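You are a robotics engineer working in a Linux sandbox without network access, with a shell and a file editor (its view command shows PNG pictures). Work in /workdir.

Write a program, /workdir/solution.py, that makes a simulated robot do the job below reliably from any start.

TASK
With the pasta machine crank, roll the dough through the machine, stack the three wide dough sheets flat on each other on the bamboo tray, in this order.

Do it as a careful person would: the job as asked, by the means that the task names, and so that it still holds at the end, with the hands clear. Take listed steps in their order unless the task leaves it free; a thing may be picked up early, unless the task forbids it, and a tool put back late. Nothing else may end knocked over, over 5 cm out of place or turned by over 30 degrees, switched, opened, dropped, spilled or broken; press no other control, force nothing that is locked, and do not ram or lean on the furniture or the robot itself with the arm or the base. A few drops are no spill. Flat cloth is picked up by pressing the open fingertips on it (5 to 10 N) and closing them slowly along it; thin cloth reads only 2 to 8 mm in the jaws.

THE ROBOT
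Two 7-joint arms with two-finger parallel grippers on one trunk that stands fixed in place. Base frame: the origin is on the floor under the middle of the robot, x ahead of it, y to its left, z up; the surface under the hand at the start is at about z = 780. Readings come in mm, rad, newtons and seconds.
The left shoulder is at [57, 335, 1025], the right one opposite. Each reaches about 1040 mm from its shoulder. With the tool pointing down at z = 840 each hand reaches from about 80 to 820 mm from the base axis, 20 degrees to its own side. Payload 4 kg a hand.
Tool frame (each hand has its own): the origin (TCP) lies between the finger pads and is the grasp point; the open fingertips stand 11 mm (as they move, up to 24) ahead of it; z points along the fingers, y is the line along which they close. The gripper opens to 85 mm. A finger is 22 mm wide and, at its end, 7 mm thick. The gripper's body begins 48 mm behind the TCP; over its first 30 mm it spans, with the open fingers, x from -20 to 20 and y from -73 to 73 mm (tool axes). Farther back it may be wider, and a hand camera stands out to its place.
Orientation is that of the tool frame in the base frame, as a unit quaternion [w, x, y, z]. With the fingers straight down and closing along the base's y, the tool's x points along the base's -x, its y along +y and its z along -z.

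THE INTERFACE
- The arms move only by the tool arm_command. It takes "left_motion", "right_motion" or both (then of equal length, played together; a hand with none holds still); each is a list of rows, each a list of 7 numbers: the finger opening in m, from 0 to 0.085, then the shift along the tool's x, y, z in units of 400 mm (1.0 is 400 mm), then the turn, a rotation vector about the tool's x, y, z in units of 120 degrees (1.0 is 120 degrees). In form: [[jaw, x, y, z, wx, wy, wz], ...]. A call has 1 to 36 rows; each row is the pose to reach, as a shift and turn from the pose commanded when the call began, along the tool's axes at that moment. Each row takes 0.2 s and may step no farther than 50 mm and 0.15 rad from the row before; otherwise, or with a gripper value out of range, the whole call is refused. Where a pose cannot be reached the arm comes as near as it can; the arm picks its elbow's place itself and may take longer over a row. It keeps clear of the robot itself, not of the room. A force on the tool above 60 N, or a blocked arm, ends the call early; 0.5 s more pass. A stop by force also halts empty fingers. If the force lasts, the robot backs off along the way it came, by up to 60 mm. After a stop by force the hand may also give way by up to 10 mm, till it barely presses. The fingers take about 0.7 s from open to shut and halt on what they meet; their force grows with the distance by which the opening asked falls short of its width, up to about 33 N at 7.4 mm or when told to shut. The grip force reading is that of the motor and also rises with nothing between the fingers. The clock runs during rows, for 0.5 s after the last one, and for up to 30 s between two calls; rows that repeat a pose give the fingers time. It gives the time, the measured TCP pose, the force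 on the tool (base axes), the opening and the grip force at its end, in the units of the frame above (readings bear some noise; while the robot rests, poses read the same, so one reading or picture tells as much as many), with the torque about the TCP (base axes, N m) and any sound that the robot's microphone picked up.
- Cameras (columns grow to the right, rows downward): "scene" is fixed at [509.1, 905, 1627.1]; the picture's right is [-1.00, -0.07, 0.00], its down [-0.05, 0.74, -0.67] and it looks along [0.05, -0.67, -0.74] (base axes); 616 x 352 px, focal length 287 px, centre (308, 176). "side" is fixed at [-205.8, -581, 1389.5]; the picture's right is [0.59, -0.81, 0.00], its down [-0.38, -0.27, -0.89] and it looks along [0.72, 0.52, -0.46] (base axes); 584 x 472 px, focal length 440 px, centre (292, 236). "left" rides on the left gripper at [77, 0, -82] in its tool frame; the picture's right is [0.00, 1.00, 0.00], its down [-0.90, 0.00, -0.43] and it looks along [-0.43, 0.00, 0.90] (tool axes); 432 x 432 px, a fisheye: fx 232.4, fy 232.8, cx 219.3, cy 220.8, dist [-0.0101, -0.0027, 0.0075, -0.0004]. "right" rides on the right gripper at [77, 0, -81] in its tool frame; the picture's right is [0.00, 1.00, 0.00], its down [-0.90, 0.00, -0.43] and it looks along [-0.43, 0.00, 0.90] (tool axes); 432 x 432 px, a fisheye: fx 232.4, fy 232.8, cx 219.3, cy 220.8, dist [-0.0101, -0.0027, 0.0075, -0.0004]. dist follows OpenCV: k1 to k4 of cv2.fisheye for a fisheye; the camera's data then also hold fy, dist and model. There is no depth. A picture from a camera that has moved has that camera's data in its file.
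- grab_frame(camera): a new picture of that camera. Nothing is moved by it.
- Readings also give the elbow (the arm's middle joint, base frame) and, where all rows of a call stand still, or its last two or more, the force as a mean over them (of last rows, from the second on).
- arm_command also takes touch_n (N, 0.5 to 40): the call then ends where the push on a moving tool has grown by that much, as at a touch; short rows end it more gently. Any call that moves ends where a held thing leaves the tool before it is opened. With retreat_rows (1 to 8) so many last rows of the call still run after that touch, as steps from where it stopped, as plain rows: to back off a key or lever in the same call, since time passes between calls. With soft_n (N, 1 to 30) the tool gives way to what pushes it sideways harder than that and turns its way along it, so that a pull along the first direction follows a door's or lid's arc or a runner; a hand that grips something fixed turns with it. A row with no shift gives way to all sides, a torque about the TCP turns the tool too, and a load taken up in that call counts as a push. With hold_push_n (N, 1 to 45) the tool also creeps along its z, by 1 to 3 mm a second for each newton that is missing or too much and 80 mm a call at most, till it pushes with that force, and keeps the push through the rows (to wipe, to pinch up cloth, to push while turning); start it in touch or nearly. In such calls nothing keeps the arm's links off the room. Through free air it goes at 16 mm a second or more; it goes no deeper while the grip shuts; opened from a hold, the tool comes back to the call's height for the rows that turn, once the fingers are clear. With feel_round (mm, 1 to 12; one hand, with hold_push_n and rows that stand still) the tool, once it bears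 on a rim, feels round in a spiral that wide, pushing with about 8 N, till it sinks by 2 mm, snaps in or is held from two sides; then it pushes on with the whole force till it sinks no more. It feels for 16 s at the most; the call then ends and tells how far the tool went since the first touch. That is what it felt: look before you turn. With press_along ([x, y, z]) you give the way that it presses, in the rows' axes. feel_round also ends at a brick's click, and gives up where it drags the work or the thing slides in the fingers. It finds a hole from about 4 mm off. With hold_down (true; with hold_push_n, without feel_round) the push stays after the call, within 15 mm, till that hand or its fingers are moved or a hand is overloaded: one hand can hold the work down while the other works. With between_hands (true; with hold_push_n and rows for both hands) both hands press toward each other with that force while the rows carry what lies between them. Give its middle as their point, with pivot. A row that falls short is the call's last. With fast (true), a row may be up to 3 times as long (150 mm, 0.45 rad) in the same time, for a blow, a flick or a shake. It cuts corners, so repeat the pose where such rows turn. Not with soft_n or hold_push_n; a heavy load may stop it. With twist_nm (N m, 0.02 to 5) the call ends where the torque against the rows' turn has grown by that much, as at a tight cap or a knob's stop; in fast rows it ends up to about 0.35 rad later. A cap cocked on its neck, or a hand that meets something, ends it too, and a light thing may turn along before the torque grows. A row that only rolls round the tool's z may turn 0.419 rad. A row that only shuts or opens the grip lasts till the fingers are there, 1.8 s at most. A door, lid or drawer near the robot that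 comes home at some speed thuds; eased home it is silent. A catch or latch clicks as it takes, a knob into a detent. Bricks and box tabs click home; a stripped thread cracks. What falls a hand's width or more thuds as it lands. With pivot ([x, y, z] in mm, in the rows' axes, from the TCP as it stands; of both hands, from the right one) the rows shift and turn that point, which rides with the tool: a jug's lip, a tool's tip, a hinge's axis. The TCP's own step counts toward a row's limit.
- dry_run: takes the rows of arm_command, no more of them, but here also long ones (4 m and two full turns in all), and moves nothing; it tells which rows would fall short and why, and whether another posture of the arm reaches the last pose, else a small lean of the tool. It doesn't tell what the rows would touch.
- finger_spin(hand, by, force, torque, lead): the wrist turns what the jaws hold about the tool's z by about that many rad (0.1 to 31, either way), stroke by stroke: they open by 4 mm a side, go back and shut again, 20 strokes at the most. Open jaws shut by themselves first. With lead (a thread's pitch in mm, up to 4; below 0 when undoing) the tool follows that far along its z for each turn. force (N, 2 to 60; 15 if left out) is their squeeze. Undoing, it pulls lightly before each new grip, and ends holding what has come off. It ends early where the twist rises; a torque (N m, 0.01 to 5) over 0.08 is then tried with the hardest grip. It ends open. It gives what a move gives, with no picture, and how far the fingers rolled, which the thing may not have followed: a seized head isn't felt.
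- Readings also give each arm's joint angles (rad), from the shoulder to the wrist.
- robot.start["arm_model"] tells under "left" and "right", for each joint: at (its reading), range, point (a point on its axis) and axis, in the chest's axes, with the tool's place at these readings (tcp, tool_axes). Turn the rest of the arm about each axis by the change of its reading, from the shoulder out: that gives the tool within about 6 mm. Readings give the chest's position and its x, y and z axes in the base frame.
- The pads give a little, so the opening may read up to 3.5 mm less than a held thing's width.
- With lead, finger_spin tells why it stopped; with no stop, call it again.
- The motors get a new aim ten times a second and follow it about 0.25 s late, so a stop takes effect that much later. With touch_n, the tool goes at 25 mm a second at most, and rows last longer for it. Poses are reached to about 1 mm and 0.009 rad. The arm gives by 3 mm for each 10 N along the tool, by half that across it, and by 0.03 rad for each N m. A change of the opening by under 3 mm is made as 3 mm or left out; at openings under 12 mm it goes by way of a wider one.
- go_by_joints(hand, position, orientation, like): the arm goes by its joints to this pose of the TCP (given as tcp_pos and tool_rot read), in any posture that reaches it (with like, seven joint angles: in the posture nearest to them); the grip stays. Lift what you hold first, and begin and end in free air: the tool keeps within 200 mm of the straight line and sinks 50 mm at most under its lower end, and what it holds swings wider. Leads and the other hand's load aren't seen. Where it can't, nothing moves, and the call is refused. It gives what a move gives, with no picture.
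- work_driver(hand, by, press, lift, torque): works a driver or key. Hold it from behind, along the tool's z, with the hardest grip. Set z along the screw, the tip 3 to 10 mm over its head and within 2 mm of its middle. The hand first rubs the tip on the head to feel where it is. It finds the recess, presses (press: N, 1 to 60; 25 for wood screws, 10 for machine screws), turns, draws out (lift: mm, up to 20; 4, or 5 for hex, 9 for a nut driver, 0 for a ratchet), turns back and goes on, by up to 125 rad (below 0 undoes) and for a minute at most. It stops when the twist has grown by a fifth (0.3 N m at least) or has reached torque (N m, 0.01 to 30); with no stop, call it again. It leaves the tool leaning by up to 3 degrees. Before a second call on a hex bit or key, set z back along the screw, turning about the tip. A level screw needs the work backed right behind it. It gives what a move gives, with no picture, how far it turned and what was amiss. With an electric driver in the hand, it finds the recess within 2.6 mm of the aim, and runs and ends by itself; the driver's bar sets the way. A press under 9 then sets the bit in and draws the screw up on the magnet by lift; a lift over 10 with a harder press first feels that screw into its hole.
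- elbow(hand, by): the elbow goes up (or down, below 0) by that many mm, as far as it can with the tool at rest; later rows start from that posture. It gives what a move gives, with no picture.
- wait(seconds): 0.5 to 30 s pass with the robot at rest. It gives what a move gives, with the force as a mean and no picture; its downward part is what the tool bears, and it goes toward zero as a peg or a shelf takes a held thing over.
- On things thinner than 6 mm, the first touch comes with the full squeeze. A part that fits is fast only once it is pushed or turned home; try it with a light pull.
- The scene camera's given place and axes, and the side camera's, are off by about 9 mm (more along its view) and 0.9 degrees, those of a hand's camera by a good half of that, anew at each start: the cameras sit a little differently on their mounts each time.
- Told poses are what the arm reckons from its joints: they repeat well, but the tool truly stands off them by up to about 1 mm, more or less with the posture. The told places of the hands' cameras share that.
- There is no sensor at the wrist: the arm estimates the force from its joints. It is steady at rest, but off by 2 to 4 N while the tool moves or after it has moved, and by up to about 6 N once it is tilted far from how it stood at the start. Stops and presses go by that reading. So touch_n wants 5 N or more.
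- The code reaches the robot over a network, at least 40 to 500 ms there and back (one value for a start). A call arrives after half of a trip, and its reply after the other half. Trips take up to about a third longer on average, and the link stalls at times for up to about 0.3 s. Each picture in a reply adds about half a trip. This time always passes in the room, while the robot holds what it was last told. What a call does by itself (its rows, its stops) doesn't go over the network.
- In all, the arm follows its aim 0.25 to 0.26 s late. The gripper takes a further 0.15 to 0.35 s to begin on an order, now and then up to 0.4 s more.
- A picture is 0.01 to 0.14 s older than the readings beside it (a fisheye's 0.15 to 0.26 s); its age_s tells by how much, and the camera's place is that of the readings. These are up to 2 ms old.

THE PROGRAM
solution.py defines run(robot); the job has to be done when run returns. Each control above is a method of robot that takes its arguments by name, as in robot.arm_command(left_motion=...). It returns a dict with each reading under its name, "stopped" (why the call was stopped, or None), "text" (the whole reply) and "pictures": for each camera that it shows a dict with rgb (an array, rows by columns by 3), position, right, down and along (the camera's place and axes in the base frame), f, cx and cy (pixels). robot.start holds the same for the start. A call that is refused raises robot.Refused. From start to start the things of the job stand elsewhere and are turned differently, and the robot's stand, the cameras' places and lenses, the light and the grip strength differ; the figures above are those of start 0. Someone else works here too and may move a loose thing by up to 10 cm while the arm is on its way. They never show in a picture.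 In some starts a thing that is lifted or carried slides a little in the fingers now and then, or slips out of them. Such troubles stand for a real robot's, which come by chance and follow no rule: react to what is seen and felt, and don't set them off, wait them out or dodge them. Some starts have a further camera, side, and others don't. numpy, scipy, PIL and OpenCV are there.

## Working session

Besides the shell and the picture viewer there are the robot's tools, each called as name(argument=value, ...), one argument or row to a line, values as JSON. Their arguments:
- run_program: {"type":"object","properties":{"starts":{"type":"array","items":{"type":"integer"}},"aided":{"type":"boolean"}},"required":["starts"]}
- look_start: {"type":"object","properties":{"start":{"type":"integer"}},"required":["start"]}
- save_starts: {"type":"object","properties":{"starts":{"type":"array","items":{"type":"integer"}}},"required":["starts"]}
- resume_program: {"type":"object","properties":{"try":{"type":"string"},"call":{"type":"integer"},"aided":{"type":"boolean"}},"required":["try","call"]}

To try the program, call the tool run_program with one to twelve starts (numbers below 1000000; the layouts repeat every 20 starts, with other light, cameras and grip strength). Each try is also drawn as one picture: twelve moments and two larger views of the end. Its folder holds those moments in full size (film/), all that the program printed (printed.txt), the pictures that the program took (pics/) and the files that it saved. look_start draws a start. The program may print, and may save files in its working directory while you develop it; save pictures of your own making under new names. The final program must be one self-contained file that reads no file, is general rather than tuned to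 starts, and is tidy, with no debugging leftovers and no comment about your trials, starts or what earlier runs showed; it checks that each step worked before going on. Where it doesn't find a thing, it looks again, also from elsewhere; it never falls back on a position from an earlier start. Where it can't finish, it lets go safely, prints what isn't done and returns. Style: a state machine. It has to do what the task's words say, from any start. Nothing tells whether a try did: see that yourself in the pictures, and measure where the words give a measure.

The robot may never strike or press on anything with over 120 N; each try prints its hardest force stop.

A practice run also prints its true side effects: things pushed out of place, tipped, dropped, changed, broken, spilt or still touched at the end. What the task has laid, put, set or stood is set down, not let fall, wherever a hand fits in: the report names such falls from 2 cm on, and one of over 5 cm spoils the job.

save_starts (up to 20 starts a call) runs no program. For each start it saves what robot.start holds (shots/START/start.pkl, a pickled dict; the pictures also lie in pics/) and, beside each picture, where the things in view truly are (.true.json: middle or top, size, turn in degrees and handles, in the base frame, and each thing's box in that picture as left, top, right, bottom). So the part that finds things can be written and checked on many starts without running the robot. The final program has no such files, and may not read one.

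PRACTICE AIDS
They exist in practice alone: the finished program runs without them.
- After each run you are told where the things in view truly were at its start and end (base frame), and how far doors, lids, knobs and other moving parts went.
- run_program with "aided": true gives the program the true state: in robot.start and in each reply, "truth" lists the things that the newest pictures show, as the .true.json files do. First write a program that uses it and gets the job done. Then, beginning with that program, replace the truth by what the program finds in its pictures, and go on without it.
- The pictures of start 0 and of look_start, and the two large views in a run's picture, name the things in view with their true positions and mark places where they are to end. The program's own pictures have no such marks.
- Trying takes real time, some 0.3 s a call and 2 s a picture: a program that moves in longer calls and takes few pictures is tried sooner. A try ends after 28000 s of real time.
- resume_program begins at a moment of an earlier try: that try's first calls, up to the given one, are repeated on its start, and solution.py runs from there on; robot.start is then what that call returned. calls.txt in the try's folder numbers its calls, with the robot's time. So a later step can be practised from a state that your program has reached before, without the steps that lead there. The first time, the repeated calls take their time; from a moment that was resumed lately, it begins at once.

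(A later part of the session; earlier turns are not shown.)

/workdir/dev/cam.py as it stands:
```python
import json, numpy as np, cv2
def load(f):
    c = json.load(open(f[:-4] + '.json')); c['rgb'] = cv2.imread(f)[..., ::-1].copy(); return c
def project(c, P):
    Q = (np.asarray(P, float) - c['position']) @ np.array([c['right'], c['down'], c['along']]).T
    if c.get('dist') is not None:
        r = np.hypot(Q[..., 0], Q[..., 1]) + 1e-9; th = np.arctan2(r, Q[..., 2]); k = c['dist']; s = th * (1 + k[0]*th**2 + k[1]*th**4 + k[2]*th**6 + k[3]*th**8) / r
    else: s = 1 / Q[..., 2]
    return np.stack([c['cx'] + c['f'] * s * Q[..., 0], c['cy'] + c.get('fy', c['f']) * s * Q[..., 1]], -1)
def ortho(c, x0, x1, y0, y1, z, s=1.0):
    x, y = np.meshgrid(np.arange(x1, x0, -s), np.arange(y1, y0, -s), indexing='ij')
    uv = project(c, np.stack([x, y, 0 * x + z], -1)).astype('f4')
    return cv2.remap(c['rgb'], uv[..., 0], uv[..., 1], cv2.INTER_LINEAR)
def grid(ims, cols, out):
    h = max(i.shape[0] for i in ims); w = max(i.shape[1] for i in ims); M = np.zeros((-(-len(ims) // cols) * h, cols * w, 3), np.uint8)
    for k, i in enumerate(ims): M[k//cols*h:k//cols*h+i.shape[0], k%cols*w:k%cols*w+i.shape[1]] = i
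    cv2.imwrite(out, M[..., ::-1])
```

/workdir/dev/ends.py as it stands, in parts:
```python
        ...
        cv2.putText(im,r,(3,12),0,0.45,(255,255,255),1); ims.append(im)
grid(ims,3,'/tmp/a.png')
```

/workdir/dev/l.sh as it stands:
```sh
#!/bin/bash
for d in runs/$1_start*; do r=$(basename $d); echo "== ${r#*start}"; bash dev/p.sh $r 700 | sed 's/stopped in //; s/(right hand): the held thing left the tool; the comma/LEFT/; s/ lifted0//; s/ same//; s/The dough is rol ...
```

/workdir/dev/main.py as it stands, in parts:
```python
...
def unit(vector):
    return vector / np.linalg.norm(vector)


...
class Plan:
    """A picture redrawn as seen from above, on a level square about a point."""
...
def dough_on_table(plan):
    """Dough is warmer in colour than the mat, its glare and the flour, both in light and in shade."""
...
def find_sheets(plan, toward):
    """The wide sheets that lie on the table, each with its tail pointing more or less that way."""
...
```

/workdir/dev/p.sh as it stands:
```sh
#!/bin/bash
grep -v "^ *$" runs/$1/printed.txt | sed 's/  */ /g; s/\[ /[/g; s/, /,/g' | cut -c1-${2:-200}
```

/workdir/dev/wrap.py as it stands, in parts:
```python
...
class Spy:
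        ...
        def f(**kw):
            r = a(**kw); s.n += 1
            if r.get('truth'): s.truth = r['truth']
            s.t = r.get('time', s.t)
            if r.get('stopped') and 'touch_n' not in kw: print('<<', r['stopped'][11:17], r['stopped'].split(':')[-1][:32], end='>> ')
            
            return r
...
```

run_program(
  starts=[61,62,65,68,70,83,89,95],
  aided=true,
)

```text
start 61: the program ran to its end; ended at 371 s after 179 calls; force stops 0; side effects: none; picture: runs/032_start61/film.png
truly, at the start (base frame, mm): pasta machine crank middle [503.0, -495.0, 871.0], turned to -0.0 degrees (shut 0.0, open 360.0); flattened dough piece middle [532.0, -547.0, 901.0]; dough sheet middle [804.0, -276.0, 782.0]; dough sheet middle [740.0, -286.0, 782.0]; dough sheet middle [676.0, -285.0, 782.0]; bamboo tray middle [636.0, 440.0, 796.0], turned -83.0 degrees; purple spatula middle [522.0, -296.0, 784.0], turned -151.0 degrees; dough lump middle [616.0, 74.0, 827.0]; floury dough bowl middle [608.0, 58.0, 827.0], turned -90.0 degrees; plain roller middle [566.0, -548.0, 880.0], turned to -0.0 degrees (shut 0.0, open 360.0); thickness dial middle [668.0, -536.0, 880.0], turned to 45.0 degrees (shut 0.0, open 270.0); left wide noodle roller middle [563.0, -600.0, 887.0], turned to 0.0 degrees (shut 0.0, open 360.0); right wide noodle roller middle [562.0, -617.0, 887.0], turned to 0.0 degrees (shut 0.0, open 360.0); left fine noodle roller middle [561.0, -635.0, 887.0], turned to 0.0 degrees (shut 0.0, open 360.0); dough ball middle [797.0, 105.0, 797.0]
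truly, at the end (base frame, mm): pasta machine crank middle [503.0, -495.0, 871.0], turned to 720.6 degrees (shut 0.0, open 360.0); flattened dough piece middle [541.0, -462.0, 789.0]; dough sheet middle [553.0, 398.0, 798.0]; dough sheet middle [544.0, 385.0, 795.0]; dough sheet middle [541.0, 383.0, 792.0]; bamboo tray middle [636.0, 440.0, 796.0], turned -83.0 degrees; thickness dial middle [668.0, -536.0, 880.0], turned to 45.0 degrees (shut 0.0, open 270.0); pepper packet middle [813.0, -526.0, 820.0]; dried celery packet middle [771.0, -532.0, 807.0]; purple spatula middle [522.0, -296.0, 784.0], turned -151.0 degrees; baking powder lid middle [750.0, -585.0, 884.0], turned 100.0 degrees; dough ball middle [864.0, -93.0, 795.0]; margarine lid middle [865.0, -563.0, 866.0], turned -65.0 degrees; baking powder tub middle [750.0, -585.0, 835.0], turned 100.0 degrees; plain roller middle [566.0, -548.0, 880.0], turned to 720.6 degrees (shut 0.0, open 360.0); margarine tub middle [865.0, -563.0, 826.0], turned -65.0 degrees
truly, parts that move: pasta machine crank turns from 0 (shut) to 360 (open) degrees: -0 at the start, -0 to 720.6 on the way, 720.6 at the end; plain roller turns from 0 (shut) to 360 (open) degrees: -0 at the start, -0 to 720.6 on the way, 720.6 at the end; thickness dial turns from 0 (shut) to 270 (open) degrees: 45 at the start, 44.9 to 45 on the way, 45 at the end; left wide noodle roller turns from 0 (shut) to 360 (open) degrees: 0 at the start, 0 to 0 on the way, 0 at the end; right wide noodle roller turns from 0 (shut) to 360 (open) degrees: 0 at the start, 0 to 0 on the way, 0 at the end; left fine noodle roller turns from 0 (shut) to 360 (open) degrees: 0 at the start, 0 to 0 on the way, 0 at the end; right fine noodle roller turns from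 0 (shut) to 360 (open) degrees: 0 at the start, 0 to 0 on the way, 0 at the end

start 62: the program ran to its end; ended at 404 s after 165 calls; force stops 0; side effects: none; picture: runs/032_start62/film.png
truly, at the start (base frame, mm): pasta machine crank middle [503.0, -495.0, 871.0], turned to -0.0 degrees (shut 0.0, open 360.0); flattened dough piece middle [532.0, -547.0, 901.0]; dough sheet middle [804.0, -276.0, 782.0]; dough sheet middle [740.0, -286.0, 782.0]; dough sheet middle [676.0, -285.0, 782.0]; bamboo tray middle [645.0, 463.0, 796.0], turned -94.0 degrees; dough lump middle [616.0, 74.0, 827.0]; floury dough bowl middle [608.0, 58.0, 827.0], turned -90.0 degrees; purple spatula middle [522.0, -296.0, 784.0], turned -151.0 degrees; plain roller middle [566.0, -548.0, 880.0], turned to -0.0 degrees (shut 0.0, open 360.0); rested dough strip middle [762.0, 314.0, 791.0], its own corners [[681.0, 337.0, 791.0], [678.0, 309.0, 791.0], [843.0, 291.0, 790.0], [846.0, 320.0, 791.0]], 100% lying open; dough ball middle [797.0, 105.0, 797.0]; left wide noodle roller middle [563.0, -600.0, 887.0], turned to 0.0 degrees (shut 0.0, open 360.0); thickness dial middle [668.0, -536.0, 880.0], turned to 45.0 degrees (shut 0.0, open 270.0); dough ball middle [811.0, 57.0, 797.0]; right wide noodle roller middle [562.0, -617.0, 887.0], turned to 0.0 degrees (shut 0.0, open 360.0)
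truly, at the end (base frame, mm): pasta machine crank middle [503.0, -495.0, 872.0], turned to 721.3 degrees (shut 0.0, open 360.0); flattened dough piece middle [541.0, -461.0, 789.0]; dough sheet middle [540.0, 443.0, 799.0]; dough sheet middle [534.0, 432.0, 796.0]; dough sheet middle [537.0, 412.0, 793.0]; bamboo tray middle [645.0, 463.0, 796.0], turned -94.0 degrees; thickness dial middle [668.0, -536.0, 880.0], turned to 45.0 degrees (shut 0.0, open 270.0); pepper packet middle [813.0, -526.0, 820.0]; purple spatula middle [522.0, -296.0, 784.0], turned -151.0 degrees; baking powder lid middle [750.0, -585.0, 884.0], turned 100.0 degrees; margarine lid middle [865.0, -563.0, 866.0], turned -65.0 degrees; dough ball middle [864.0, -93.0, 795.0]; baking powder tub middle [750.0, -585.0, 835.0], turned 100.0 degrees; plain roller middle [566.0, -548.0, 880.0], turned to 721.3 degrees (shut 0.0, open 360.0); margarine tub middle [865.0, -563.0, 826.0], turned -65.0 degrees; blue plastic basin middle [814.0, -586.0, 829.0], turned -90.0 degrees
truly, parts that move: pasta machine crank turns from 0 (shut) to 360 (open) degrees: -0 at the start, -0 to 721.3 on the way, 721.3 at the end; plain roller turns from 0 (shut) to 360 (open) degrees: -0 at the start, -0 to 721.3 on the way, 721.3 at the end; left wide noodle roller turns from 0 (shut) to 360 (open) degrees: 0 at the start, 0 to 0 on the way, 0 at the end; thickness dial turns from 0 (shut) to 270 (open) degrees: 45 at the start, 44.9 to 45 on the way, 45 at the end; right wide noodle roller turns from 0 (shut) to 360 (open) degrees: 0 at the start, 0 to 0 on the way, 0 at the end; left fine noodle roller turns from 0 (shut) to 360 (open) degrees: 0 at the start, 0 to 0 on the way, 0 at the end; right fine noodle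 roller turns from 0 (shut) to 360 (open) degrees: 0 at the start, 0 to 0 on the way, 0 at the end

start 65: the program ran to its end; ended at 425 s after 211 calls; force stops 0; side effects: none; picture: runs/032_start65/film.png
truly, at the start (base frame, mm): pasta machine crank middle [503.0, -595.0, 871.0], turned to -0.0 degrees (shut 0.0, open 360.0); flattened dough piece middle [532.0, -647.0, 901.0]; dough sheet middle [804.0, -376.0, 782.0]; dough sheet middle [740.0, -386.0, 782.0]; dough sheet middle [676.0, -385.0, 782.0]; bamboo tray middle [678.0, 338.0, 796.0], turned -87.0 degrees; floury dough bowl middle [608.0, -42.0, 827.0], turned -90.0 degrees; dough lump middle [616.0, -26.0, 827.0]; purple spatula middle [522.0, -396.0, 784.0], turned -151.0 degrees; plain roller middle [566.0, -648.0, 880.0], turned to -0.0 degrees (shut 0.0, open 360.0)
truly, at the end (base frame, mm): pasta machine crank middle [503.0, -595.0, 871.0], turned to 718.3 degrees (shut 0.0, open 360.0); flattened dough piece middle [541.0, -563.0, 789.0]; dough sheet middle [590.0, 306.0, 800.0]; dough sheet middle [593.0, 299.0, 795.0]; dough sheet middle [599.0, 302.0, 792.0]; bamboo tray middle [678.0, 338.0, 796.0], turned -87.0 degrees; thickness dial middle [668.0, -636.0, 880.0], turned to 45.0 degrees (shut 0.0, open 270.0); pepper packet middle [813.0, -626.0, 820.0]; baking powder lid middle [750.0, -685.0, 884.0], turned 100.0 degrees; purple spatula middle [522.0, -396.0, 784.0], turned -151.0 degrees; margarine lid middle [865.0, -663.0, 866.0], turned -65.0 degrees; baking powder tub middle [750.0, -685.0, 835.0], turned 100.0 degrees; plain roller middle [566.0, -648.0, 880.0], turned to 718.3 degrees (shut 0.0, open 360.0); dough ball middle [864.0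, -193.0, 795.0]; margarine tub middle [865.0, -663.0, 826.0], turned -65.0 degrees; blue plastic basin middle [814.0, -686.0, 829.0], turned -90.0 degrees
truly, parts that move: pasta machine crank turns from 0 (shut) to 360 (open) degrees: -0 at the start, -0 to 718.3 on the way, 718.3 at the end; plain roller turns from 0 (shut) to 360 (open) degrees: -0 at the start, -0 to 718.3 on the way, 718.3 at the end; right wide noodle roller turns from 0 (shut) to 360 (open) degrees: 0 at the start, 0 to 0 on the way, 0 at the end; left fine noodle roller turns from 0 (shut) to 360 (open) degrees: 0 at the start, 0 to 0 on the way, 0 at the end; right fine noodle roller turns from 0 (shut) to 360 (open) degrees: 0 at the start, 0 to 0 on the way, 0 at the end; thickness dial turns from 0 (shut) to 270 (open) degrees: 45 at the start, 44.9 to 45 on the way, 45 at the end; left wide noodle roller turns from 0 (shut) to 360 (open) degrees: 0 at the start, 0 to 0 on the way, 0 at the end

start 68: the program ran to its end; ended at 350 s after 161 calls; force stops 0; side effects: none; picture: runs/032_start68/film.png
truly, at the start (base frame, mm): pasta machine crank middle [503.0, -445.0, 871.0], turned to -0.0 degrees (shut 0.0, open 360.0); flattened dough piece middle [532.0, -497.0, 901.0]; dough sheet middle [804.0, -226.0, 782.0]; dough sheet middle [740.0, -236.0, 782.0]; dough sheet middle [676.0, -235.0, 782.0]; bamboo tray middle [708.0, 492.0, 796.0], turned -85.0 degrees; purple spatula middle [522.0, -246.0, 784.0], turned -151.0 degrees; plain roller middle [566.0, -498.0, 880.0], turned to -0.0 degrees (shut 0.0, open 360.0); dough lump middle [616.0, 124.0, 827.0]; floury dough bowl middle [608.0, 108.0, 827.0], turned -90.0 degrees; thickness dial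 middle [668.0, -486.0, 880.0], turned to 45.0 degrees (shut 0.0, open 270.0); left wide noodle roller middle [563.0, -550.0, 887.0], turned to 0.0 degrees (shut 0.0, open 360.0); right wide noodle roller middle [562.0, -567.0, 887.0], turned to 0.0 degrees (shut 0.0, open 360.0); left fine noodle roller middle [561.0, -585.0, 887.0], turned to 0.0 degrees (shut 0.0, open 360.0); right fine noodle roller middle [560.0, -602.0, 887.0], turned to 0.0 degrees (shut 0.0, open 360.0); baking powder lid middle [750.0, -535.0, 884.0], turned 100.0 degrees
truly, at the end (base frame, mm): pasta machine crank middle [503.0, -445.0, 871.0], turned to 719.9 degrees (shut 0.0, open 360.0); flattened dough piece middle [541.0, -410.0, 789.0]; dough sheet middle [600.0, 424.0, 798.0]; dough sheet middle [591.0, 411.0, 795.0]; dough sheet middle [585.0, 412.0, 792.0]; bamboo tray middle [708.0, 492.0, 796.0], turned -85.0 degrees; thickness dial middle [668.0, -486.0, 880.0], turned to 45.0 degrees (shut 0.0, open 270.0); pepper packet middle [813.0, -476.0, 820.0]; dried celery packet middle [771.0, -482.0, 807.0]; purple spatula middle [522.0, -246.0, 784.0], turned -151.0 degrees; baking powder lid middle [750.0, -535.0, 884.0], turned 100.0 degrees; dough ball middle [864.0, -43.0, 795.0]; margarine lid middle [865.0, -513.0, 866.0], turned -65.0 degrees; baking powder tub middle [750.0, -535.0, 835.0], turned 100.0 degrees; plain roller middle [566.0, -498.0, 880.0], turned to 719.9 degrees (shut 0.0, open 360.0); margarine tub middle [865.0, -513.0, 826.0], turned -65.0 degrees
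truly, parts that move: pasta machine crank turns from 0 (shut) to 360 (open) degrees: -0 at the start, -0 to 719.9 on the way, 719.9 at the end; plain roller turns from 0 (shut) to 360 (open) degrees: -0 at the start, -0 to 719.9 on the way, 719.9 at the end; thickness dial turns from 0 (shut) to 270 (open) degrees: 45 at the start, 44.9 to 45 on the way, 45 at the end; left wide noodle roller turns from 0 (shut) to 360 (open) degrees: 0 at the start, 0 to 0 on the way, 0 at the end; right wide noodle roller turns from 0 (shut) to 360 (open) degrees: 0 at the start, 0 to 0 on the way, 0 at the end; left fine noodle roller turns from 0 (shut) to 360 (open) degrees: 0 at the start, 0 to 0 on the way, 0 at the end; right fine noodle roller turns from 0 (shut) to 360 (open) degrees: 0 at the start, 0 to 0 on the way, 0 at the end

start 70: the program ran to its end; ended at 349 s after 165 calls; force stops 0; side effects: none; picture: runs/032_start70/film.png
truly, at the start (base frame, mm): pasta machine crank middle [503.0, -445.0, 871.0], turned to -0.0 degrees (shut 0.0, open 360.0); flattened dough piece middle [532.0, -497.0, 901.0]; dough sheet middle [804.0, -226.0, 782.0]; dough sheet middle [740.0, -236.0, 782.0]; dough sheet middle [676.0, -235.0, 782.0]; bamboo tray middle [733.0, 463.0, 796.0], turned -90.0 degrees; purple spatula middle [522.0, -246.0, 784.0], turned -151.0 degrees; plain roller middle [566.0, -498.0, 880.0], turned to -0.0 degrees (shut 0.0, open 360.0); thickness dial middle [668.0, -486.0, 880.0], turned to 45.0 degrees (shut 0.0, open 270.0); floury dough bowl middle [608.0, 108.0, 827.0], turned -90.0 degrees; left wide noodle roller middle [563.0, -550.0, 887.0], turned to 0.0 degrees (shut 0.0, open 360.0); dough lump middle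 [616.0, 124.0, 827.0]; right wide noodle roller middle [562.0, -567.0, 887.0], turned to 0.0 degrees (shut 0.0, open 360.0); left fine noodle roller middle [561.0, -585.0, 887.0], turned to 0.0 degrees (shut 0.0, open 360.0); right fine noodle roller middle [560.0, -602.0, 887.0], turned to 0.0 degrees (shut 0.0, open 360.0); baking powder lid middle [750.0, -535.0, 884.0], turned 100.0 degrees
truly, at the end (base frame, mm): pasta machine crank middle [503.0, -445.0, 872.0], turned to 721.2 degrees (shut 0.0, open 360.0); flattened dough piece middle [541.0, -411.0, 789.0]; dough sheet middle [616.0, 410.0, 798.0]; dough sheet middle [605.0, 396.0, 795.0]; dough sheet middle [604.0, 395.0, 792.0]; bamboo tray middle [733.0, 463.0, 796.0], turned -90.0 degrees; thickness dial middle [668.0, -486.0, 880.0], turned to 45.0 degrees (shut 0.0, open 270.0); pepper packet middle [813.0, -476.0, 820.0]; dried celery packet middle [771.0, -482.0, 807.0]; purple spatula middle [522.0, -246.0, 784.0], turned -151.0 degrees; baking powder lid middle [750.0, -535.0, 884.0], turned 100.0 degrees; margarine lid middle [865.0, -513.0, 866.0], turned -65.0 degrees; dough ball middle [864.0, -43.0, 795.0]; baking powder tub middle [750.0, -535.0, 835.0], turned 100.0 degrees; plain roller middle [566.0, -498.0, 880.0], turned to 721.2 degrees (shut 0.0, open 360.0); margarine tub middle [865.0, -513.0, 826.0], turned -65.0 degrees
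truly, parts that move: pasta machine crank turns from 0 (shut) to 360 (open) degrees: -0 at the start, -0 to 721.4 on the way, 721.2 at the end; plain roller turns from 0 (shut) to 360 (open) degrees: -0 at the start, -0 to 721.4 on the way, 721.2 at the end; thickness dial turns from 0 (shut) to 270 (open) degrees: 45 at the start, 44.9 to 45 on the way, 45 at the end; left wide noodle roller turns from 0 (shut) to 360 (open) degrees: 0 at the start, 0 to 0 on the way, 0 at the end; right wide noodle roller turns from 0 (shut) to 360 (open) degrees: 0 at the start, 0 to 0 on the way, 0 at the end; left fine noodle roller turns from 0 (shut) to 360 (open) degrees: 0 at the start, 0 to 0 on the way, 0 at the end; right fine noodle roller turns from 0 (shut) to 360 (open) degrees: 0 at the start, 0 to 0 on the way, 0 at the end

start 83: the program ran to its end; ended at 421 s after 182 calls; force stops 0; side effects: none; picture: runs/032_start83/film.png
truly, at the start (base frame, mm): pasta machine crank middle [503.0, -445.0, 871.0], turned to -0.0 degrees (shut 0.0, open 360.0); flattened dough piece middle [532.0, -497.0, 901.0]; dough sheet middle [804.0, -226.0, 782.0]; dough sheet middle [740.0, -236.0, 782.0]; dough sheet middle [676.0, -235.0, 782.0]; bamboo tray middle [727.0, 509.0, 796.0], turned -92.0 degrees; dough lump middle [616.0, 124.0, 827.0]; floury dough bowl middle [608.0, 108.0, 827.0], turned -90.0 degrees; purple spatula middle [522.0, -246.0, 784.0], turned -151.0 degrees; plain roller middle [566.0, -498.0, 880.0], turned to -0.0 degrees (shut 0.0, open 360.0); thickness dial middle [668.0, -486.0, 880.0], turned to 45.0 degrees (shut 0.0, open 270.0)
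truly, at the end (base frame, mm): pasta machine crank middle [503.0, -445.0, 871.0], turned to 720.2 degrees (shut 0.0, open 360.0); flattened dough piece middle [541.0, -412.0, 789.0]; dough sheet middle [588.0, 459.0, 801.0]; dough sheet middle [591.0, 450.0, 795.0]; dough sheet middle [584.0, 446.0, 792.0]; bamboo tray middle [727.0, 509.0, 796.0], turned -92.0 degrees; thickness dial middle [668.0, -486.0, 880.0], turned to 45.0 degrees (shut 0.0, open 270.0); pepper packet middle [813.0, -476.0, 820.0]; dried celery packet middle [771.0, -482.0, 807.0]; purple spatula middle [522.0, -246.0, 784.0], turned -151.0 degrees; baking powder lid middle [750.0, -535.0, 884.0], turned 100.0 degrees; margarine lid middle [865.0, -513.0, 866.0], turned -65.0 degrees; dough ball middle [864.0, -43.0, 795.0]; baking powder tub middle [750.0, -535.0, 835.0], turned 100.0 degrees; plain roller middle [566.0, -498.0, 880.0], turned to 720.2 degrees (shut 0.0, open 360.0); margarine tub middle [865.0, -513.0, 826.0], turned -65.0 degrees
truly, parts that move: pasta machine crank turns from 0 (shut) to 360 (open) degrees: -0 at the start, -0 to 720.2 on the way, 720.2 at the end; plain roller turns from 0 (shut) to 360 (open) degrees: -0 at the start, -0 to 720.2 on the way, 720.2 at the end; thickness dial turns from 0 (shut) to 270 (open) degrees: 45 at the start, 44.9 to 45 on the way, 45 at the end; right wide noodle roller turns from 0 (shut) to 360 (open) degrees: 0 at the start, 0 to 0 on the way, 0 at the end; left fine noodle roller turns from 0 (shut) to 360 (open) degrees: 0 at the start, 0 to 0 on the way, 0 at the end; right fine noodle roller turns from 0 (shut) to 360 (open) degrees: 0 at the start, 0 to 0 on the way, 0 at the end; left wide noodle roller turns from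 0 (shut) to 360 (open) degrees: 0 at the start, 0 to 0 on the way, 0 at the end

start 89: the program ran to its end; ended at 353 s after 161 calls; force stops 0; side effects: none; picture: runs/032_start89/film.png
truly, at the start (base frame, mm): pasta machine crank middle [503.0, -395.0, 871.0], turned to -0.0 degrees (shut 0.0, open 360.0); flattened dough piece middle [532.0, -447.0, 901.0]; dough sheet middle [804.0, -176.0, 782.0]; dough sheet middle [740.0, -186.0, 782.0]; dough sheet middle [676.0, -185.0, 782.0]; bamboo tray middle [672.0, 536.0, 796.0], turned -86.0 degrees; purple spatula middle [522.0, -196.0, 784.0], turned -151.0 degrees; floury dough bowl middle [608.0, 158.0, 827.0], turned -90.0 degrees; dough lump middle [616.0, 174.0, 827.0]; plain roller middle [566.0, -448.0, 880.0], turned to -0.0 degrees (shut 0.0, open 360.0); left wide noodle roller middle [563.0, -500.0, 887.0], turned to 0.0 degrees (shut 0.0, open 360.0); thickness dial middle [668.0, -436.0, 880.0], turned to 45.0 degrees (shut 0.0, open 270.0); right wide noodle roller middle [562.0, -517.0, 887.0], turned to 0.0 degrees (shut 0.0, open 360.0); left fine noodle roller middle [561.0, -535.0, 887.0], turned to 0.0 degrees (shut 0.0, open 360.0)
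truly, at the end (base frame, mm): pasta machine crank middle [503.0, -395.0, 871.0], turned to 719.0 degrees (shut 0.0, open 360.0); flattened dough piece middle [541.0, -362.0, 789.0]; dough sheet middle [548.0, 475.0, 798.0]; dough sheet middle [543.0, 460.0, 795.0]; dough sheet middle [544.0, 462.0, 792.0]; bamboo tray middle [672.0, 536.0, 796.0], turned -86.0 degrees; thickness dial middle [668.0, -436.0, 880.0], turned to 45.0 degrees (shut 0.0, open 270.0); pepper packet middle [813.0, -426.0, 820.0]; dried celery packet middle [771.0, -432.0, 807.0]; purple spatula middle [522.0, -196.0, 784.0], turned -151.0 degrees; baking powder lid middle [750.0, -485.0, 884.0], turned 100.0 degrees; margarine lid middle [865.0, -463.0, 866.0], turned -65.0 degrees; baking powder tub middle [750.0, -485.0, 835.0], turned 100.0 degrees; dough ball middle [864.0, 7.0, 795.0]; plain roller middle [566.0, -448.0, 880.0], turned to 719.0 degrees (shut 0.0, open 360.0); margarine tub middle [865.0, -463.0, 826.0], turned -65.0 degrees
truly, parts that move: pasta machine crank turns from 0 (shut) to 360 (open) degrees: -0 at the start, -0 to 719 on the way, 719 at the end; plain roller turns from 0 (shut) to 360 (open) degrees: -0 at the start, -0 to 719 on the way, 719 at the end; left wide noodle roller turns from 0 (shut) to 360 (open) degrees: 0 at the start, 0 to 0 on the way, 0 at the end; thickness dial turns from 0 (shut) to 270 (open) degrees: 45 at the start, 44.9 to 45 on the way, 45 at the end; right wide noodle roller turns from 0 (shut) to 360 (open) degrees: 0 at the start, 0 to 0 on the way, 0 at the end; left fine noodle roller turns from 0 (shut) to 360 (open) degrees: 0 at the start, 0 to 0 on the way, 0 at the end; right fine noodle roller turns from 0 (shut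) to 360 (open) degrees: 0 at the start, 0 to 0 on the way, 0 at the end

start 95: the program ran to its end; ended at 478 s after 272 calls; force stops 0; side effects: none; picture: runs/032_start95/film.png
truly, at the start (base frame, mm): pasta machine crank middle [503.0, -495.0, 871.0], turned to -0.0 degrees (shut 0.0, open 360.0); flattened dough piece middle [532.0, -547.0, 901.0]; dough sheet middle [804.0, -276.0, 782.0]; dough sheet middle [740.0, -286.0, 782.0]; dough sheet middle [676.0, -285.0, 782.0]; bamboo tray middle [723.0, 479.0, 796.0], turned -90.0 degrees; dough lump middle [616.0, 74.0, 827.0]; floury dough bowl middle [608.0, 58.0, 827.0], turned -90.0 degrees; purple spatula middle [522.0, -296.0, 784.0], turned -151.0 degrees; dough ball middle [797.0, 105.0, 797.0]; dough ball middle [811.0, 57.0, 797.0]; dough ball middle [853.0, 111.0, 796.0]; dough ball middle [859.0, 54.0, 795.0]; dough ball middle [867.0, 9.0, 797.0]; dough ball middle [899.0, 113.0, 796.0]; plain roller middle [566.0, -548.0, 880.0], turned to -0.0 degrees (shut 0.0, open 360.0)
truly, at the end (base frame, mm): pasta machine crank middle [503.0, -495.0, 871.0], turned to 719.5 degrees (shut 0.0, open 360.0); flattened dough piece middle [541.0, -462.0, 789.0]; dough sheet middle [804.0, -276.0, 782.0]; dough sheet middle [598.0, 409.0, 795.0]; dough sheet middle [598.0, 410.0, 792.0]; bamboo tray middle [723.0, 479.0, 796.0], turned -90.0 degrees; dough lump middle [610.0, 34.0, 827.0]; floury dough bowl middle [603.0, 22.0, 827.0], turned -89.0 degrees; dough ball middle [797.0, 105.0, 797.0]; dough ball middle [811.0, 57.0, 797.0]; dough ball middle [853.0, 111.0, 796.0]; rested dough strip middle [849.0, 338.0, 791.0], its own corners [[767.0, 357.0, 791.0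], [766.0, 328.0, 791.0], [932.0, 321.0, 790.0], [932.0, 350.0, 791.0]], 100% lying open; dough ball middle [859.0, 54.0, 795.0]; dough ball middle [899.0, 113.0, 796.0]; rolling pin middle [710.0, 735.0, 808.0], turned 0.0 degrees; rested dough strip middle [860.0, 376.0, 791.0], its own corners [[786.0, 390.0, 790.0], [786.0, 364.0, 790.0], [935.0, 363.0, 790.0], [934.0, 389.0, 790.0]], 100% lying open
truly, parts that move: pasta machine crank turns from 0 (shut) to 360 (open) degrees: -0 at the start, -0 to 719.6 on the way, 719.5 at the end; plain roller turns from 0 (shut) to 360 (open) degrees: -0 at the start, -0 to 719.6 on the way, 719.5 at the end; left wide noodle roller turns from 0 (shut) to 360 (open) degrees: 0 at the start, 0 to 0 on the way, 0 at the end; right wide noodle roller turns from 0 (shut) to 360 (open) degrees: 0 at the start, 0 to 0 on the way, 0 at the end; left fine noodle roller turns from 0 (shut) to 360 (open) degrees: 0 at the start, 0 to 0 on the way, 0 at the end; right fine noodle roller turns from 0 (shut) to 360 (open) degrees: 0 at the start, 0 to 0 on the way, 0 at the end; thickness dial turns from 0 (shut) to 270 (open) degrees: 45 at the start, 44.9 to 45 on the way, 45 at the end
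```

```bash
cd /workdir; bash dev/l.sh 032 700| grep -v "^hub"; cat > dev/fin.py <<'E'
import sys,glob,json,numpy as np,cv2; sys.path.insert(0,'dev')
from cam import load,grid
# usage: fin.py 0NN -> last close left view of each run of the batch
ims=[]
for d in sorted(sum((glob.glob(f'runs/{a}*') for a in sys.argv[1:]),[])):
    F=[f[:-5]+'.png' for f in sorted(glob.glob(f'{d}/pics/*_left.json')) if json.load(open(f))['position'][2]<1030]
    im=load(F[-1])['rgb'][90:270,70:400].copy() if F else np.zeros((180,330,3),np.uint8)
    cv2.putText(im,d[5:],(3,12),0,0.45,(255,255,255),1); ims.append(im)
grid(ims,4,'/tmp/a.png')
E
python3 dev/fin.py 032
```

```text
== 61
piece1 hub [335.1 -507.8 880. ] spoke [6.3 76.3 -32. ] yaw -4.8 cam [1.4 0. 0. ]
piece0 piece1 tray err [-6. 5.1] tilt 16
pinch 7.9/0.2 [5.8]5.9/0.0 [5.1]4.4/2.1 lift 4.0/1.0 carry 4.0/1.2 lay 4.0/0.5 #96 rel top19 [-32 -31 154 167] stack[207 61] che top9 [-33 -33 154 167] t236.0 wall753
pinch 7.7/0.2 [5.8]5.5/2.1 [5.1]5.3/1.5 [4.3999999999999995]4.8/1.6 lift 4.8/0.7 carry 4.8/0.9 lay 4.4/0.4 #128 rel top23 [-6 -5 159 161] stack[214 62] che top14 [-9 0 149 159] t296.4 wall1100
pinch 6.4/1.2 [5.8]5.3/1.6 [5.1]5.3/1.8 [4.3999999999999995]4.8/1.7 lift 4.4/1.1 carry 4.4/0.4 lay 4.4/0.4 #168 rel top21 [6 6 149 170] stack[219 63] che top16 [7 7 149 170] t369.1 wall1503
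OK
== 62
piece1 hub [337. -506.6 880. ] spoke [5.5 77.1 -30.2] yaw -4.1 cam [-3.9 -2.9 0. ]
piece0 piece1 tray err [-3.1 3.9] tilt 22
pinch 6.8/0.5 [5.8]4.0/3.7 lift 3.7/2.2 carry 3.7/1.3 lay 3.7/1.2 #94 rel top18 [-29 -26 108 114] stack[141 94] che top14 [-30 -26 108 115] t260.7 wall788
pinch 5.3/1.3 [5.8]3.7/3.9 lift 3.1/3.1 carry 2.8/2.5 lay 2.8/2.6 #122 rel top23 [-15 -11 156 158] stack[201 98] che top17 [-14 -10 156 158] t328.2 wall1155
pinch 6.5/1.4 [5.8]5.6/1.9 [5.1]4.7/0.0 [4.3999999999999995]2.8/4.2 lift 2.5/3.2 carry 2.5/3.5 lay 2.5/2.9 #154 lifted24 rel top29 [-2 9 142 161] stack[203 104] che top18 [-2 11 142 161] t401.4 wall1603
Not done: sheet 1 does not lie flat and in line on the stack; sheet 2 does not lie flat and in line on the stack; sheet 3 does not lie flat and in line on the stack
== 65
piece1 hub [338. -605.6 880. ] spoke [5. 75. -35.2] yaw -3.8 cam [1.2 -0. 0. ]
piece0 piece1 tray err [-2.6 2. ] tilt 6
pinch 6.4/1.2 [5.8]4.0/3.0 lift 3.5/2.5 carry 3.2/1.9 lay 3.2/2.0 #94 rel top18 [-27 -24 180 191] stack[221 58] che top9 [-27 -24 186 191] t233.9 wall740
pinch 4.8/1.6 [5.8]4.5/2.3 lift 4.0/2.2 carry 4.0/1.3 lay 3.5/0.1 #122 rel top23 [-20 -17 177 180] stack[224 58] che top14 [-18 -17 177 180] t291.5 wall1062
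pinch 5.1/1.6 [5.8]4.8/1.0 [5.1]5.1/0.1 [4.3999999999999995]4.0/0.1 [3.6999999999999993]3.2/0.2 [2.999999999999999]1.6/13.3 [2.4]1.3/24.3 [2.4]1.6/8.5 same [5.8]5.1/0.6 [5.1]4.8/0.2 [4.3999999999999995]4.0/0.1 [3.6999999999999993]3.5/0.3 [2.999999999999999]1.3/22.5 [2.4]2.4/1.3 lift 2.4/2.1 carry 2.4/2.0 lay 2.4/2.0 #200 rel top34 [-3 0 165 176] stack[220 67] che top23 [-3 19 161 176] t423.2 wall2020
OK
== 68
piece1 hub [335.9 -455.6 880. ] spoke [5.8 76.1 -32.7] yaw -4.3 cam [-2.1 -0.3 0. ]
piece0 piece1 tray err [-4.9 6.5] tilt 25
pinch 6.0/1.5 [5.8]4.0/2.5 lift 3.5/1.6 carry 3.5/1.5 lay 3.2/1.8 #94 rel top18 [-32 -22 146 159] stack[208 62] che top11 [-32 -20 146 159] t234.2 wall727
pinch 6.0/1.3 [5.8]3.5/3.5 lift 3.2/2.4 carry 2.8/2.9 lay 2.8/1.9 #122 rel top24 [-12 -5 142 152] stack[214 67] che top14 [-11 -4 142 152] t291.1 wall1045
pinch 5.2/1.2 [5.8]3.5/2.9 lift 3.2/2.0 carry 3.2/2.3 lay 2.8/1.8 #150 rel top26 [7 9 142 164] stack[216 67] che top17 [8 10 142 164] t347.7 wall1374
OK
== 70
piece1 hub [336. -457.1 880. ] spoke [5.4 77.1 -30.3] yaw -4.0 cam [6.4 4.5 0. ]
piece0 piece1 tray err [-7.5 2.6] tilt 23
pinch 6.3/1.1 [5.8]4.3/3.8 lift 3.6/2.4 carry 3.6/2.3 lay 3.6/2.0 #94 rel top22 [-28 -19 156 168] stack[210 60] che top12 [-30 -19 156 168] t230.2 wall743
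pinch 6.9/0.9 [5.8]4.3/2.3 lift 4.0/1.8 carry 3.6/1.3 lay 3.6/1.4 #122 rel top19 [-10 -8 158 160] stack[219 60] che top14 [-10 -8 158 160] t285.9 wall1070
pinch 5.9/1.2 [5.8]5.9/1.1 [5.1]5.0/0.2 [4.3999999999999995]4.3/1.4 lift 4.3/0.5 carry 4.0/0.9 lay 4.0/1.0 #154 rel top24 [-5 12 159 175] stack[219 63] che top18 [-4 13 159 175] t346.9 wall1556
OK
== 83
piece1 hub [337.1 -458. 880. ] spoke [5.5 76.3 -32.3] yaw -4.1 cam [2.8 5.2 0. ]
piece0 piece1 tray err [-7.4 7.1] tilt 30
pinch 6.8/0.9 [5.8]4.4/3.3 lift 4.0/1.5 carry 4.0/2.0 lay 3.6/1.3 #94 rel top21 [-33 -32 134 146] stack[184 63] che top12 [-34 -20 134 146] t254.9 wall805
pinch 6.4/1.0 [5.8]4.0/3.3 lift 3.6/2.0 carry 3.6/2.0 lay 3.2/1.6 #122 rel top19 [-16 -5 146 148] stack[194 63] che top14 [-16 -6 146 148] t317.9 wall1191
pinch 5.2/1.8 [5.8]3.6/3.2 lift 3.2/2.3 carry 3.2/3.0 lay 3.2/2.7 #150 lifted663 rel top123 [60 69 132 149] lifted745 rel top122 [62 68 126 142] lifted633 rel top123 [64 70 122 137] rel top29 [14 35 110 128] stack[192 77] che top27 [12 33 110 128] t418.3 wall2047
OK
== 89
piece1 hub [336.6 -406.8 880. ] spoke [4.1 76.1 -32.8] yaw -3.1 cam [-3. 1.2 0. ]
piece0 piece1 tray err [-10.7 3.9] tilt 27
pinch 7.2/1.4 [5.8]5.2/2.8 lift 4.8/1.1 carry 4.4/1.0 lay 4.4/0.0 #94 rel top16 [-31 -29 155 166] stack[195 58] che top10 [-31 -29 155 166] t231.9 wall737
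pinch 6.8/1.3 [5.8]4.8/2.4 lift 4.4/1.3 carry 4.4/0.9 lay 4.0/1.0 #122 rel top22 [-6 -4 152 155] stack[201 58] che top14 [-6 -4 152 155] t291.2 wall1095
pinch 7.2/0.9 [5.8]4.8/3.6 lift 4.4/1.6 carry 4.4/1.6 lay 4.4/1.0 #150 rel top26 [0 1 151 167] stack[203 65] che top18 [0 16 145 167] t350.9 wall1463
OK
== 95
piece1 hub [336.7 -506.9 880. ] spoke [4.9 76. -33. ] yaw -3.7 cam [-1.4 -2.7 0. ]
piece0 piece1 tray err [-7. -2.] tilt 24
pinch 8.8/0.0 [5.8]5.6/0.7 [5.1]5.2/0.3 [4.3999999999999995]4.8/0.3 [3.6999999999999993]3.6/1.5 lift 3.6/1.6 carry 3.6/1.4 lay 3.2/0.8 #100 rel top20 [-30 -30 159 172] stack[201 58] che top10 [-31 -30 159 172] t245.7 wall825
pinch 5.2/1.8 [5.8]3.6/4.5 lift 3.2/3.6 carry 3.2/3.6 lay 3.2/2.8 #128 rel top24 [-16 -6 149 160] stack[206 59] che top16 [-16 -6 149 160] t303.9 wall1167
pinch 7.6/0.1 [5.8]4.8/0.1 [5.1]6.0/0.0 [4.3999999999999995]4.1/0.1 [3.6999999999999993]4.3/0.1 [2.999999999999999]3.6/0.1 [2.4]3.2/0.1 [2.4]2.8/0.1 same [5.8]6.9/0.0 [5.1]5.2/0.3 [4.3999999999999995]4.3/0.5 [3.6999999999999993]2.8/0.4 [2.999999999999999]4.1/0.5 [2.4]1.5/0.3 [2.4]2.4/0.2 same [5.8]6.0/0.0 [5.1]4.3/0.7 [4.3999999999999995]4.8/0.0 [3.6999999999999993]3.6/0.7 [2.999999999999999]2.8/0.4 [2.4]1.5/0.3 [2.4]2.4/0.5 same [5.8]6.9/0.5 [5.1]5.2/0.6 [4.3999999999999995]4.8/0.6 [3.6999999999999993]3.2/0.9 [2.999999999999999]2.0/0.2 [2.4]3.2/0.1 [2.4]1.5/0.3 same [5.8]5.2/0.7 [5.1]4.3/0.4 [4.3999999999999995]4.8/0.5 [3.6999999999999993]4.1/0.0 [2.999999999999999]4.1/0.3 [2.4]1.5/0.3
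```

View /tmp/a.png

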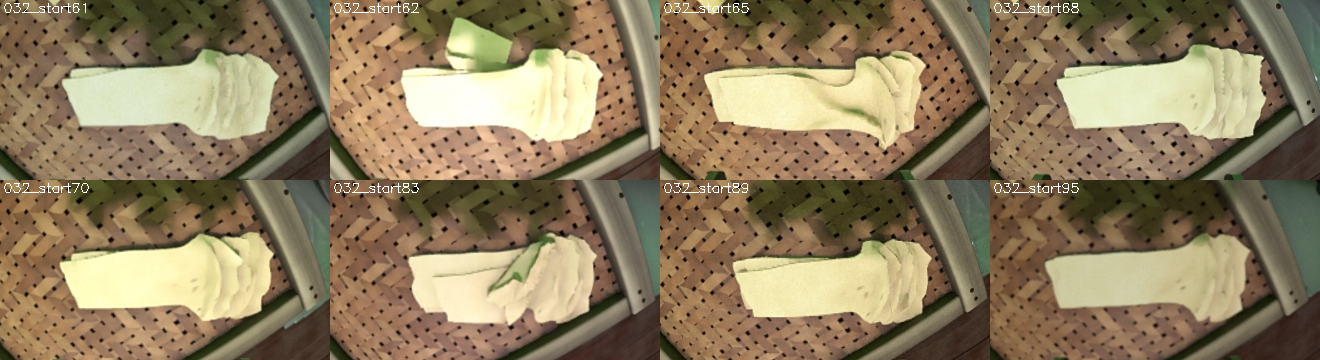

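```bash
cd /workdir && tail -c 3200 runs/032_start95/printed.txt | tr -s ' ' | tail -c 400; cat > /tmp/f.py <<'E'
import json,glob,sys,numpy as np
d,cam=sys.argv[1:3]
print(*[f"{f.split('/')[-1][:3]}:{np.round(json.load(open(f))['position']).astype(int).tolist()}".replace(' ','') for f in sorted(glob.glob(f'/workdir/runs/{d}/pics/*_{cam}.json'))])
E
python3 /tmp/f.py 032_start95 right; python3 /tmp/f.py 032_start95 left
```

```text
9999999999]2.8/0.4 [2.4]1.5/0.3 [2.4]2.4/0.5 same [5.8]6.9/0.5 [5.1]5.2/0.6 [4.3999999999999995]4.8/0.6 [3.6999999999999993]3.2/0.9 [2.999999999999999]2.0/0.2 [2.4]3.2/0.1 [2.4]1.5/0.3 same [5.8]5.2/0.7 [5.1]4.3/0.4 [4.3999999999999995]4.8/0.5 [3.6999999999999993]4.1/0.0 [2.999999999999999]4.1/0.3 [2.4]1.5/0.3 [2.4]3.2/0.5 Not done: a sheet could not be picked up; only 2 of 3 sheets are stacked
 
000:[348,-173,1147] 001:[348,-173,1147] 005:[261,-333,1081] 007:[262,-462,1097] 010:[398,-511,1090] 012:[397,-379,1099] 015:[433,-453,1111] 094:[433,-453,1110] 101:[756,-257,1052] 103:[708,-338,992] 140:[750,-252,1047] 142:[775,-328,987] 171:[814,-247,1051] 173:[687,-114,988] 175:[759,-46,1051] 178:[749,38,1057] 180:[576,157,960] 208:[576,154,960] 233:[576,154,959] 259:[576,154,959] 284:[576,153,959]
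000:[448,143,1105] 097:[767,403,1121] 110:[767,403,1122] 112:[574,662,1056] 128:[574,662,1056] 130:[574,662,1056] 138:[651,374,1012] 148:[651,374,1012] 151:[574,661,1056] 160:[574,661,1056] 162:[574,661,1056] 169:[658,384,1015] 186:[658,384,1015] 189:[573,660,1056] 212:[572,660,1056] 214:[572,661,1056] 238:[572,661,1056] 240:[572,661,1056] 263:[572,661,1056] 265:[572,661,1056] 288:[572,661,1056] 290:[572,661,1056]
```

View /workdir/runs/032_start95/film.png

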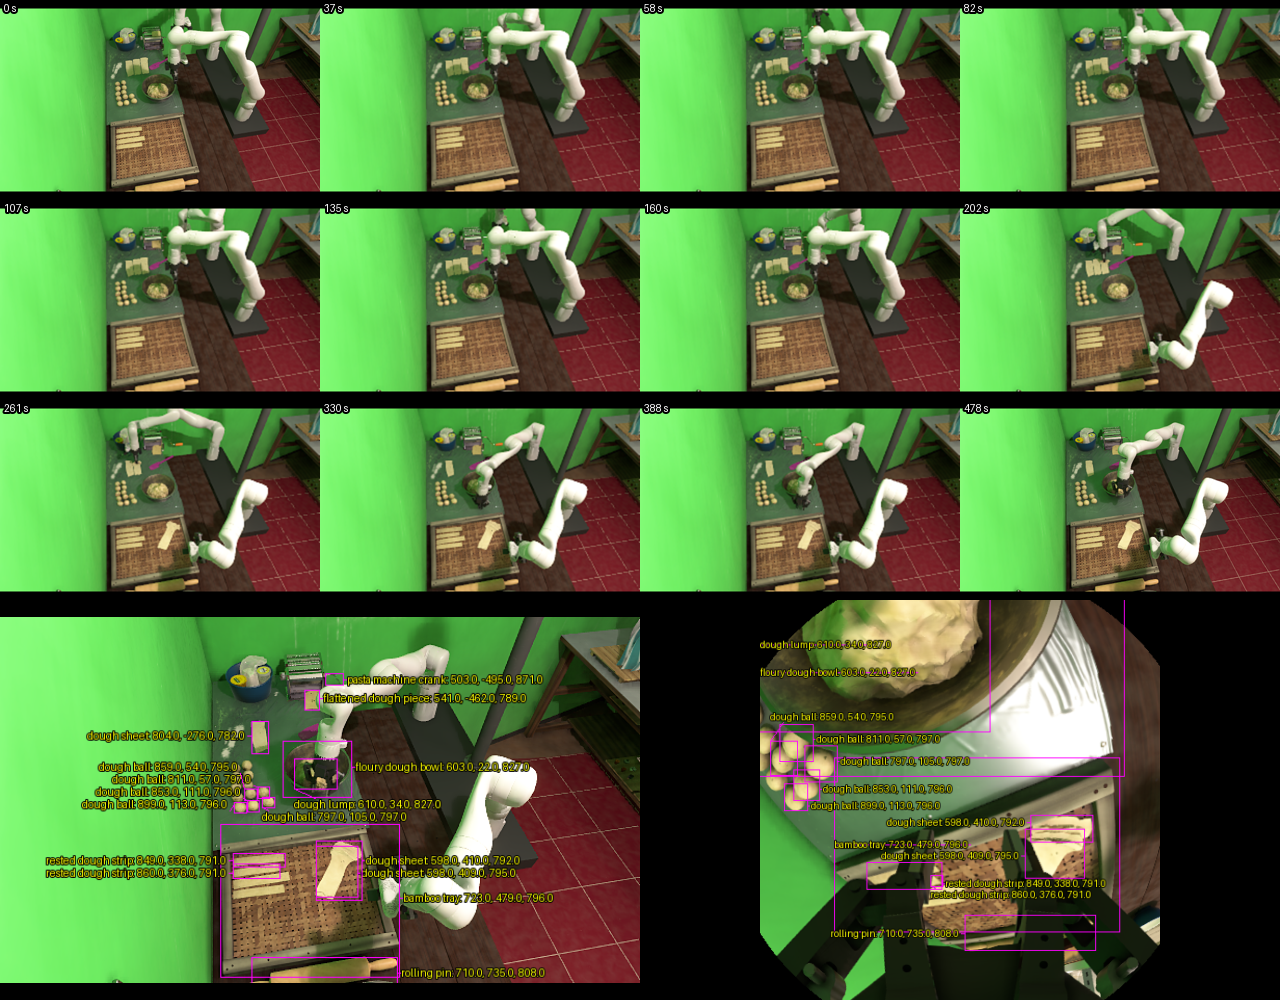

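```bash
cd /workdir && cat > /tmp/t11.py <<'E'
import sys; sys.path.insert(0,'dev')
from main import *; from cam import load,grid
np.set_printoptions(precision=0,suppress=True)
ims=[];ims2=[]
for n,near in (('171',[740,-256]),('173',[700,-50]),('178',[680,30]),('180',[600,150])):
    p=load(f'runs/032_start95/pics/{n}_right.png'); p={k:(np.array(v) if isinstance(v,list) else v) for k,v in p.items()}
    pl=Plan(p,np.array([*near,782.5]),260); print(n,[(s.head[:2],s.tail[:2]) for s in find_sheets(pl,unit(X+2*Y))])
    f=lambda a: cv2.resize(np.ascontiguousarray(a[::-1,::-1]).astype(np.uint8),None,fx=.6,fy=.6)
    ims.append(f(pl.rgb)); ims2.append(f(pl.rgb*dough_on_table(pl)[...,None]))
grid(ims+ims2,4,'/tmp/a.png')
E
python3 /tmp/t11.py; cat /tmp/t4.py
```

```text
171 [(array([ 630., -110.]), array([755., -39.])), (array([ 808., -373.]), array([ 804., -177.]))]
173 []
178 []
180 [(array([742.,  37.]), array([595., 132.]))]
import sys,glob,json,os,re; sys.path.insert(0,'dev')
from cam import load, grid
from main import *
DY=lambda n:{3:50,7:50,8:50,10:50,9:100,5:-100,18:-100}.get(n%20,0)
last=None
for f,n in json.load(open('/tmp/views.json')):
    if n<20: continue
    c=load(f); hub=np.array([339,-507+DY(n),880.]); M=turn(Z,-3)
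    plan=Plan(c,np.array([680,-287+DY(n),782.5]),260)
    plan.rgb[((plan.points - hub) @ M[:, 1] < OUTLET[1]) | (apart(plan.points, hub + M @ OUTLET) < 70)]=0
    if last!=f[:16]: print('\n'+f[5:16],end=' '); last=f[:16]
    print(f[-13:-10]+':'+','.join(f'{s.head[0]:.0f}/{apart(s.head,s.tail):.0f}' for s in find_sheets(plan,Y)),end=' ')
```

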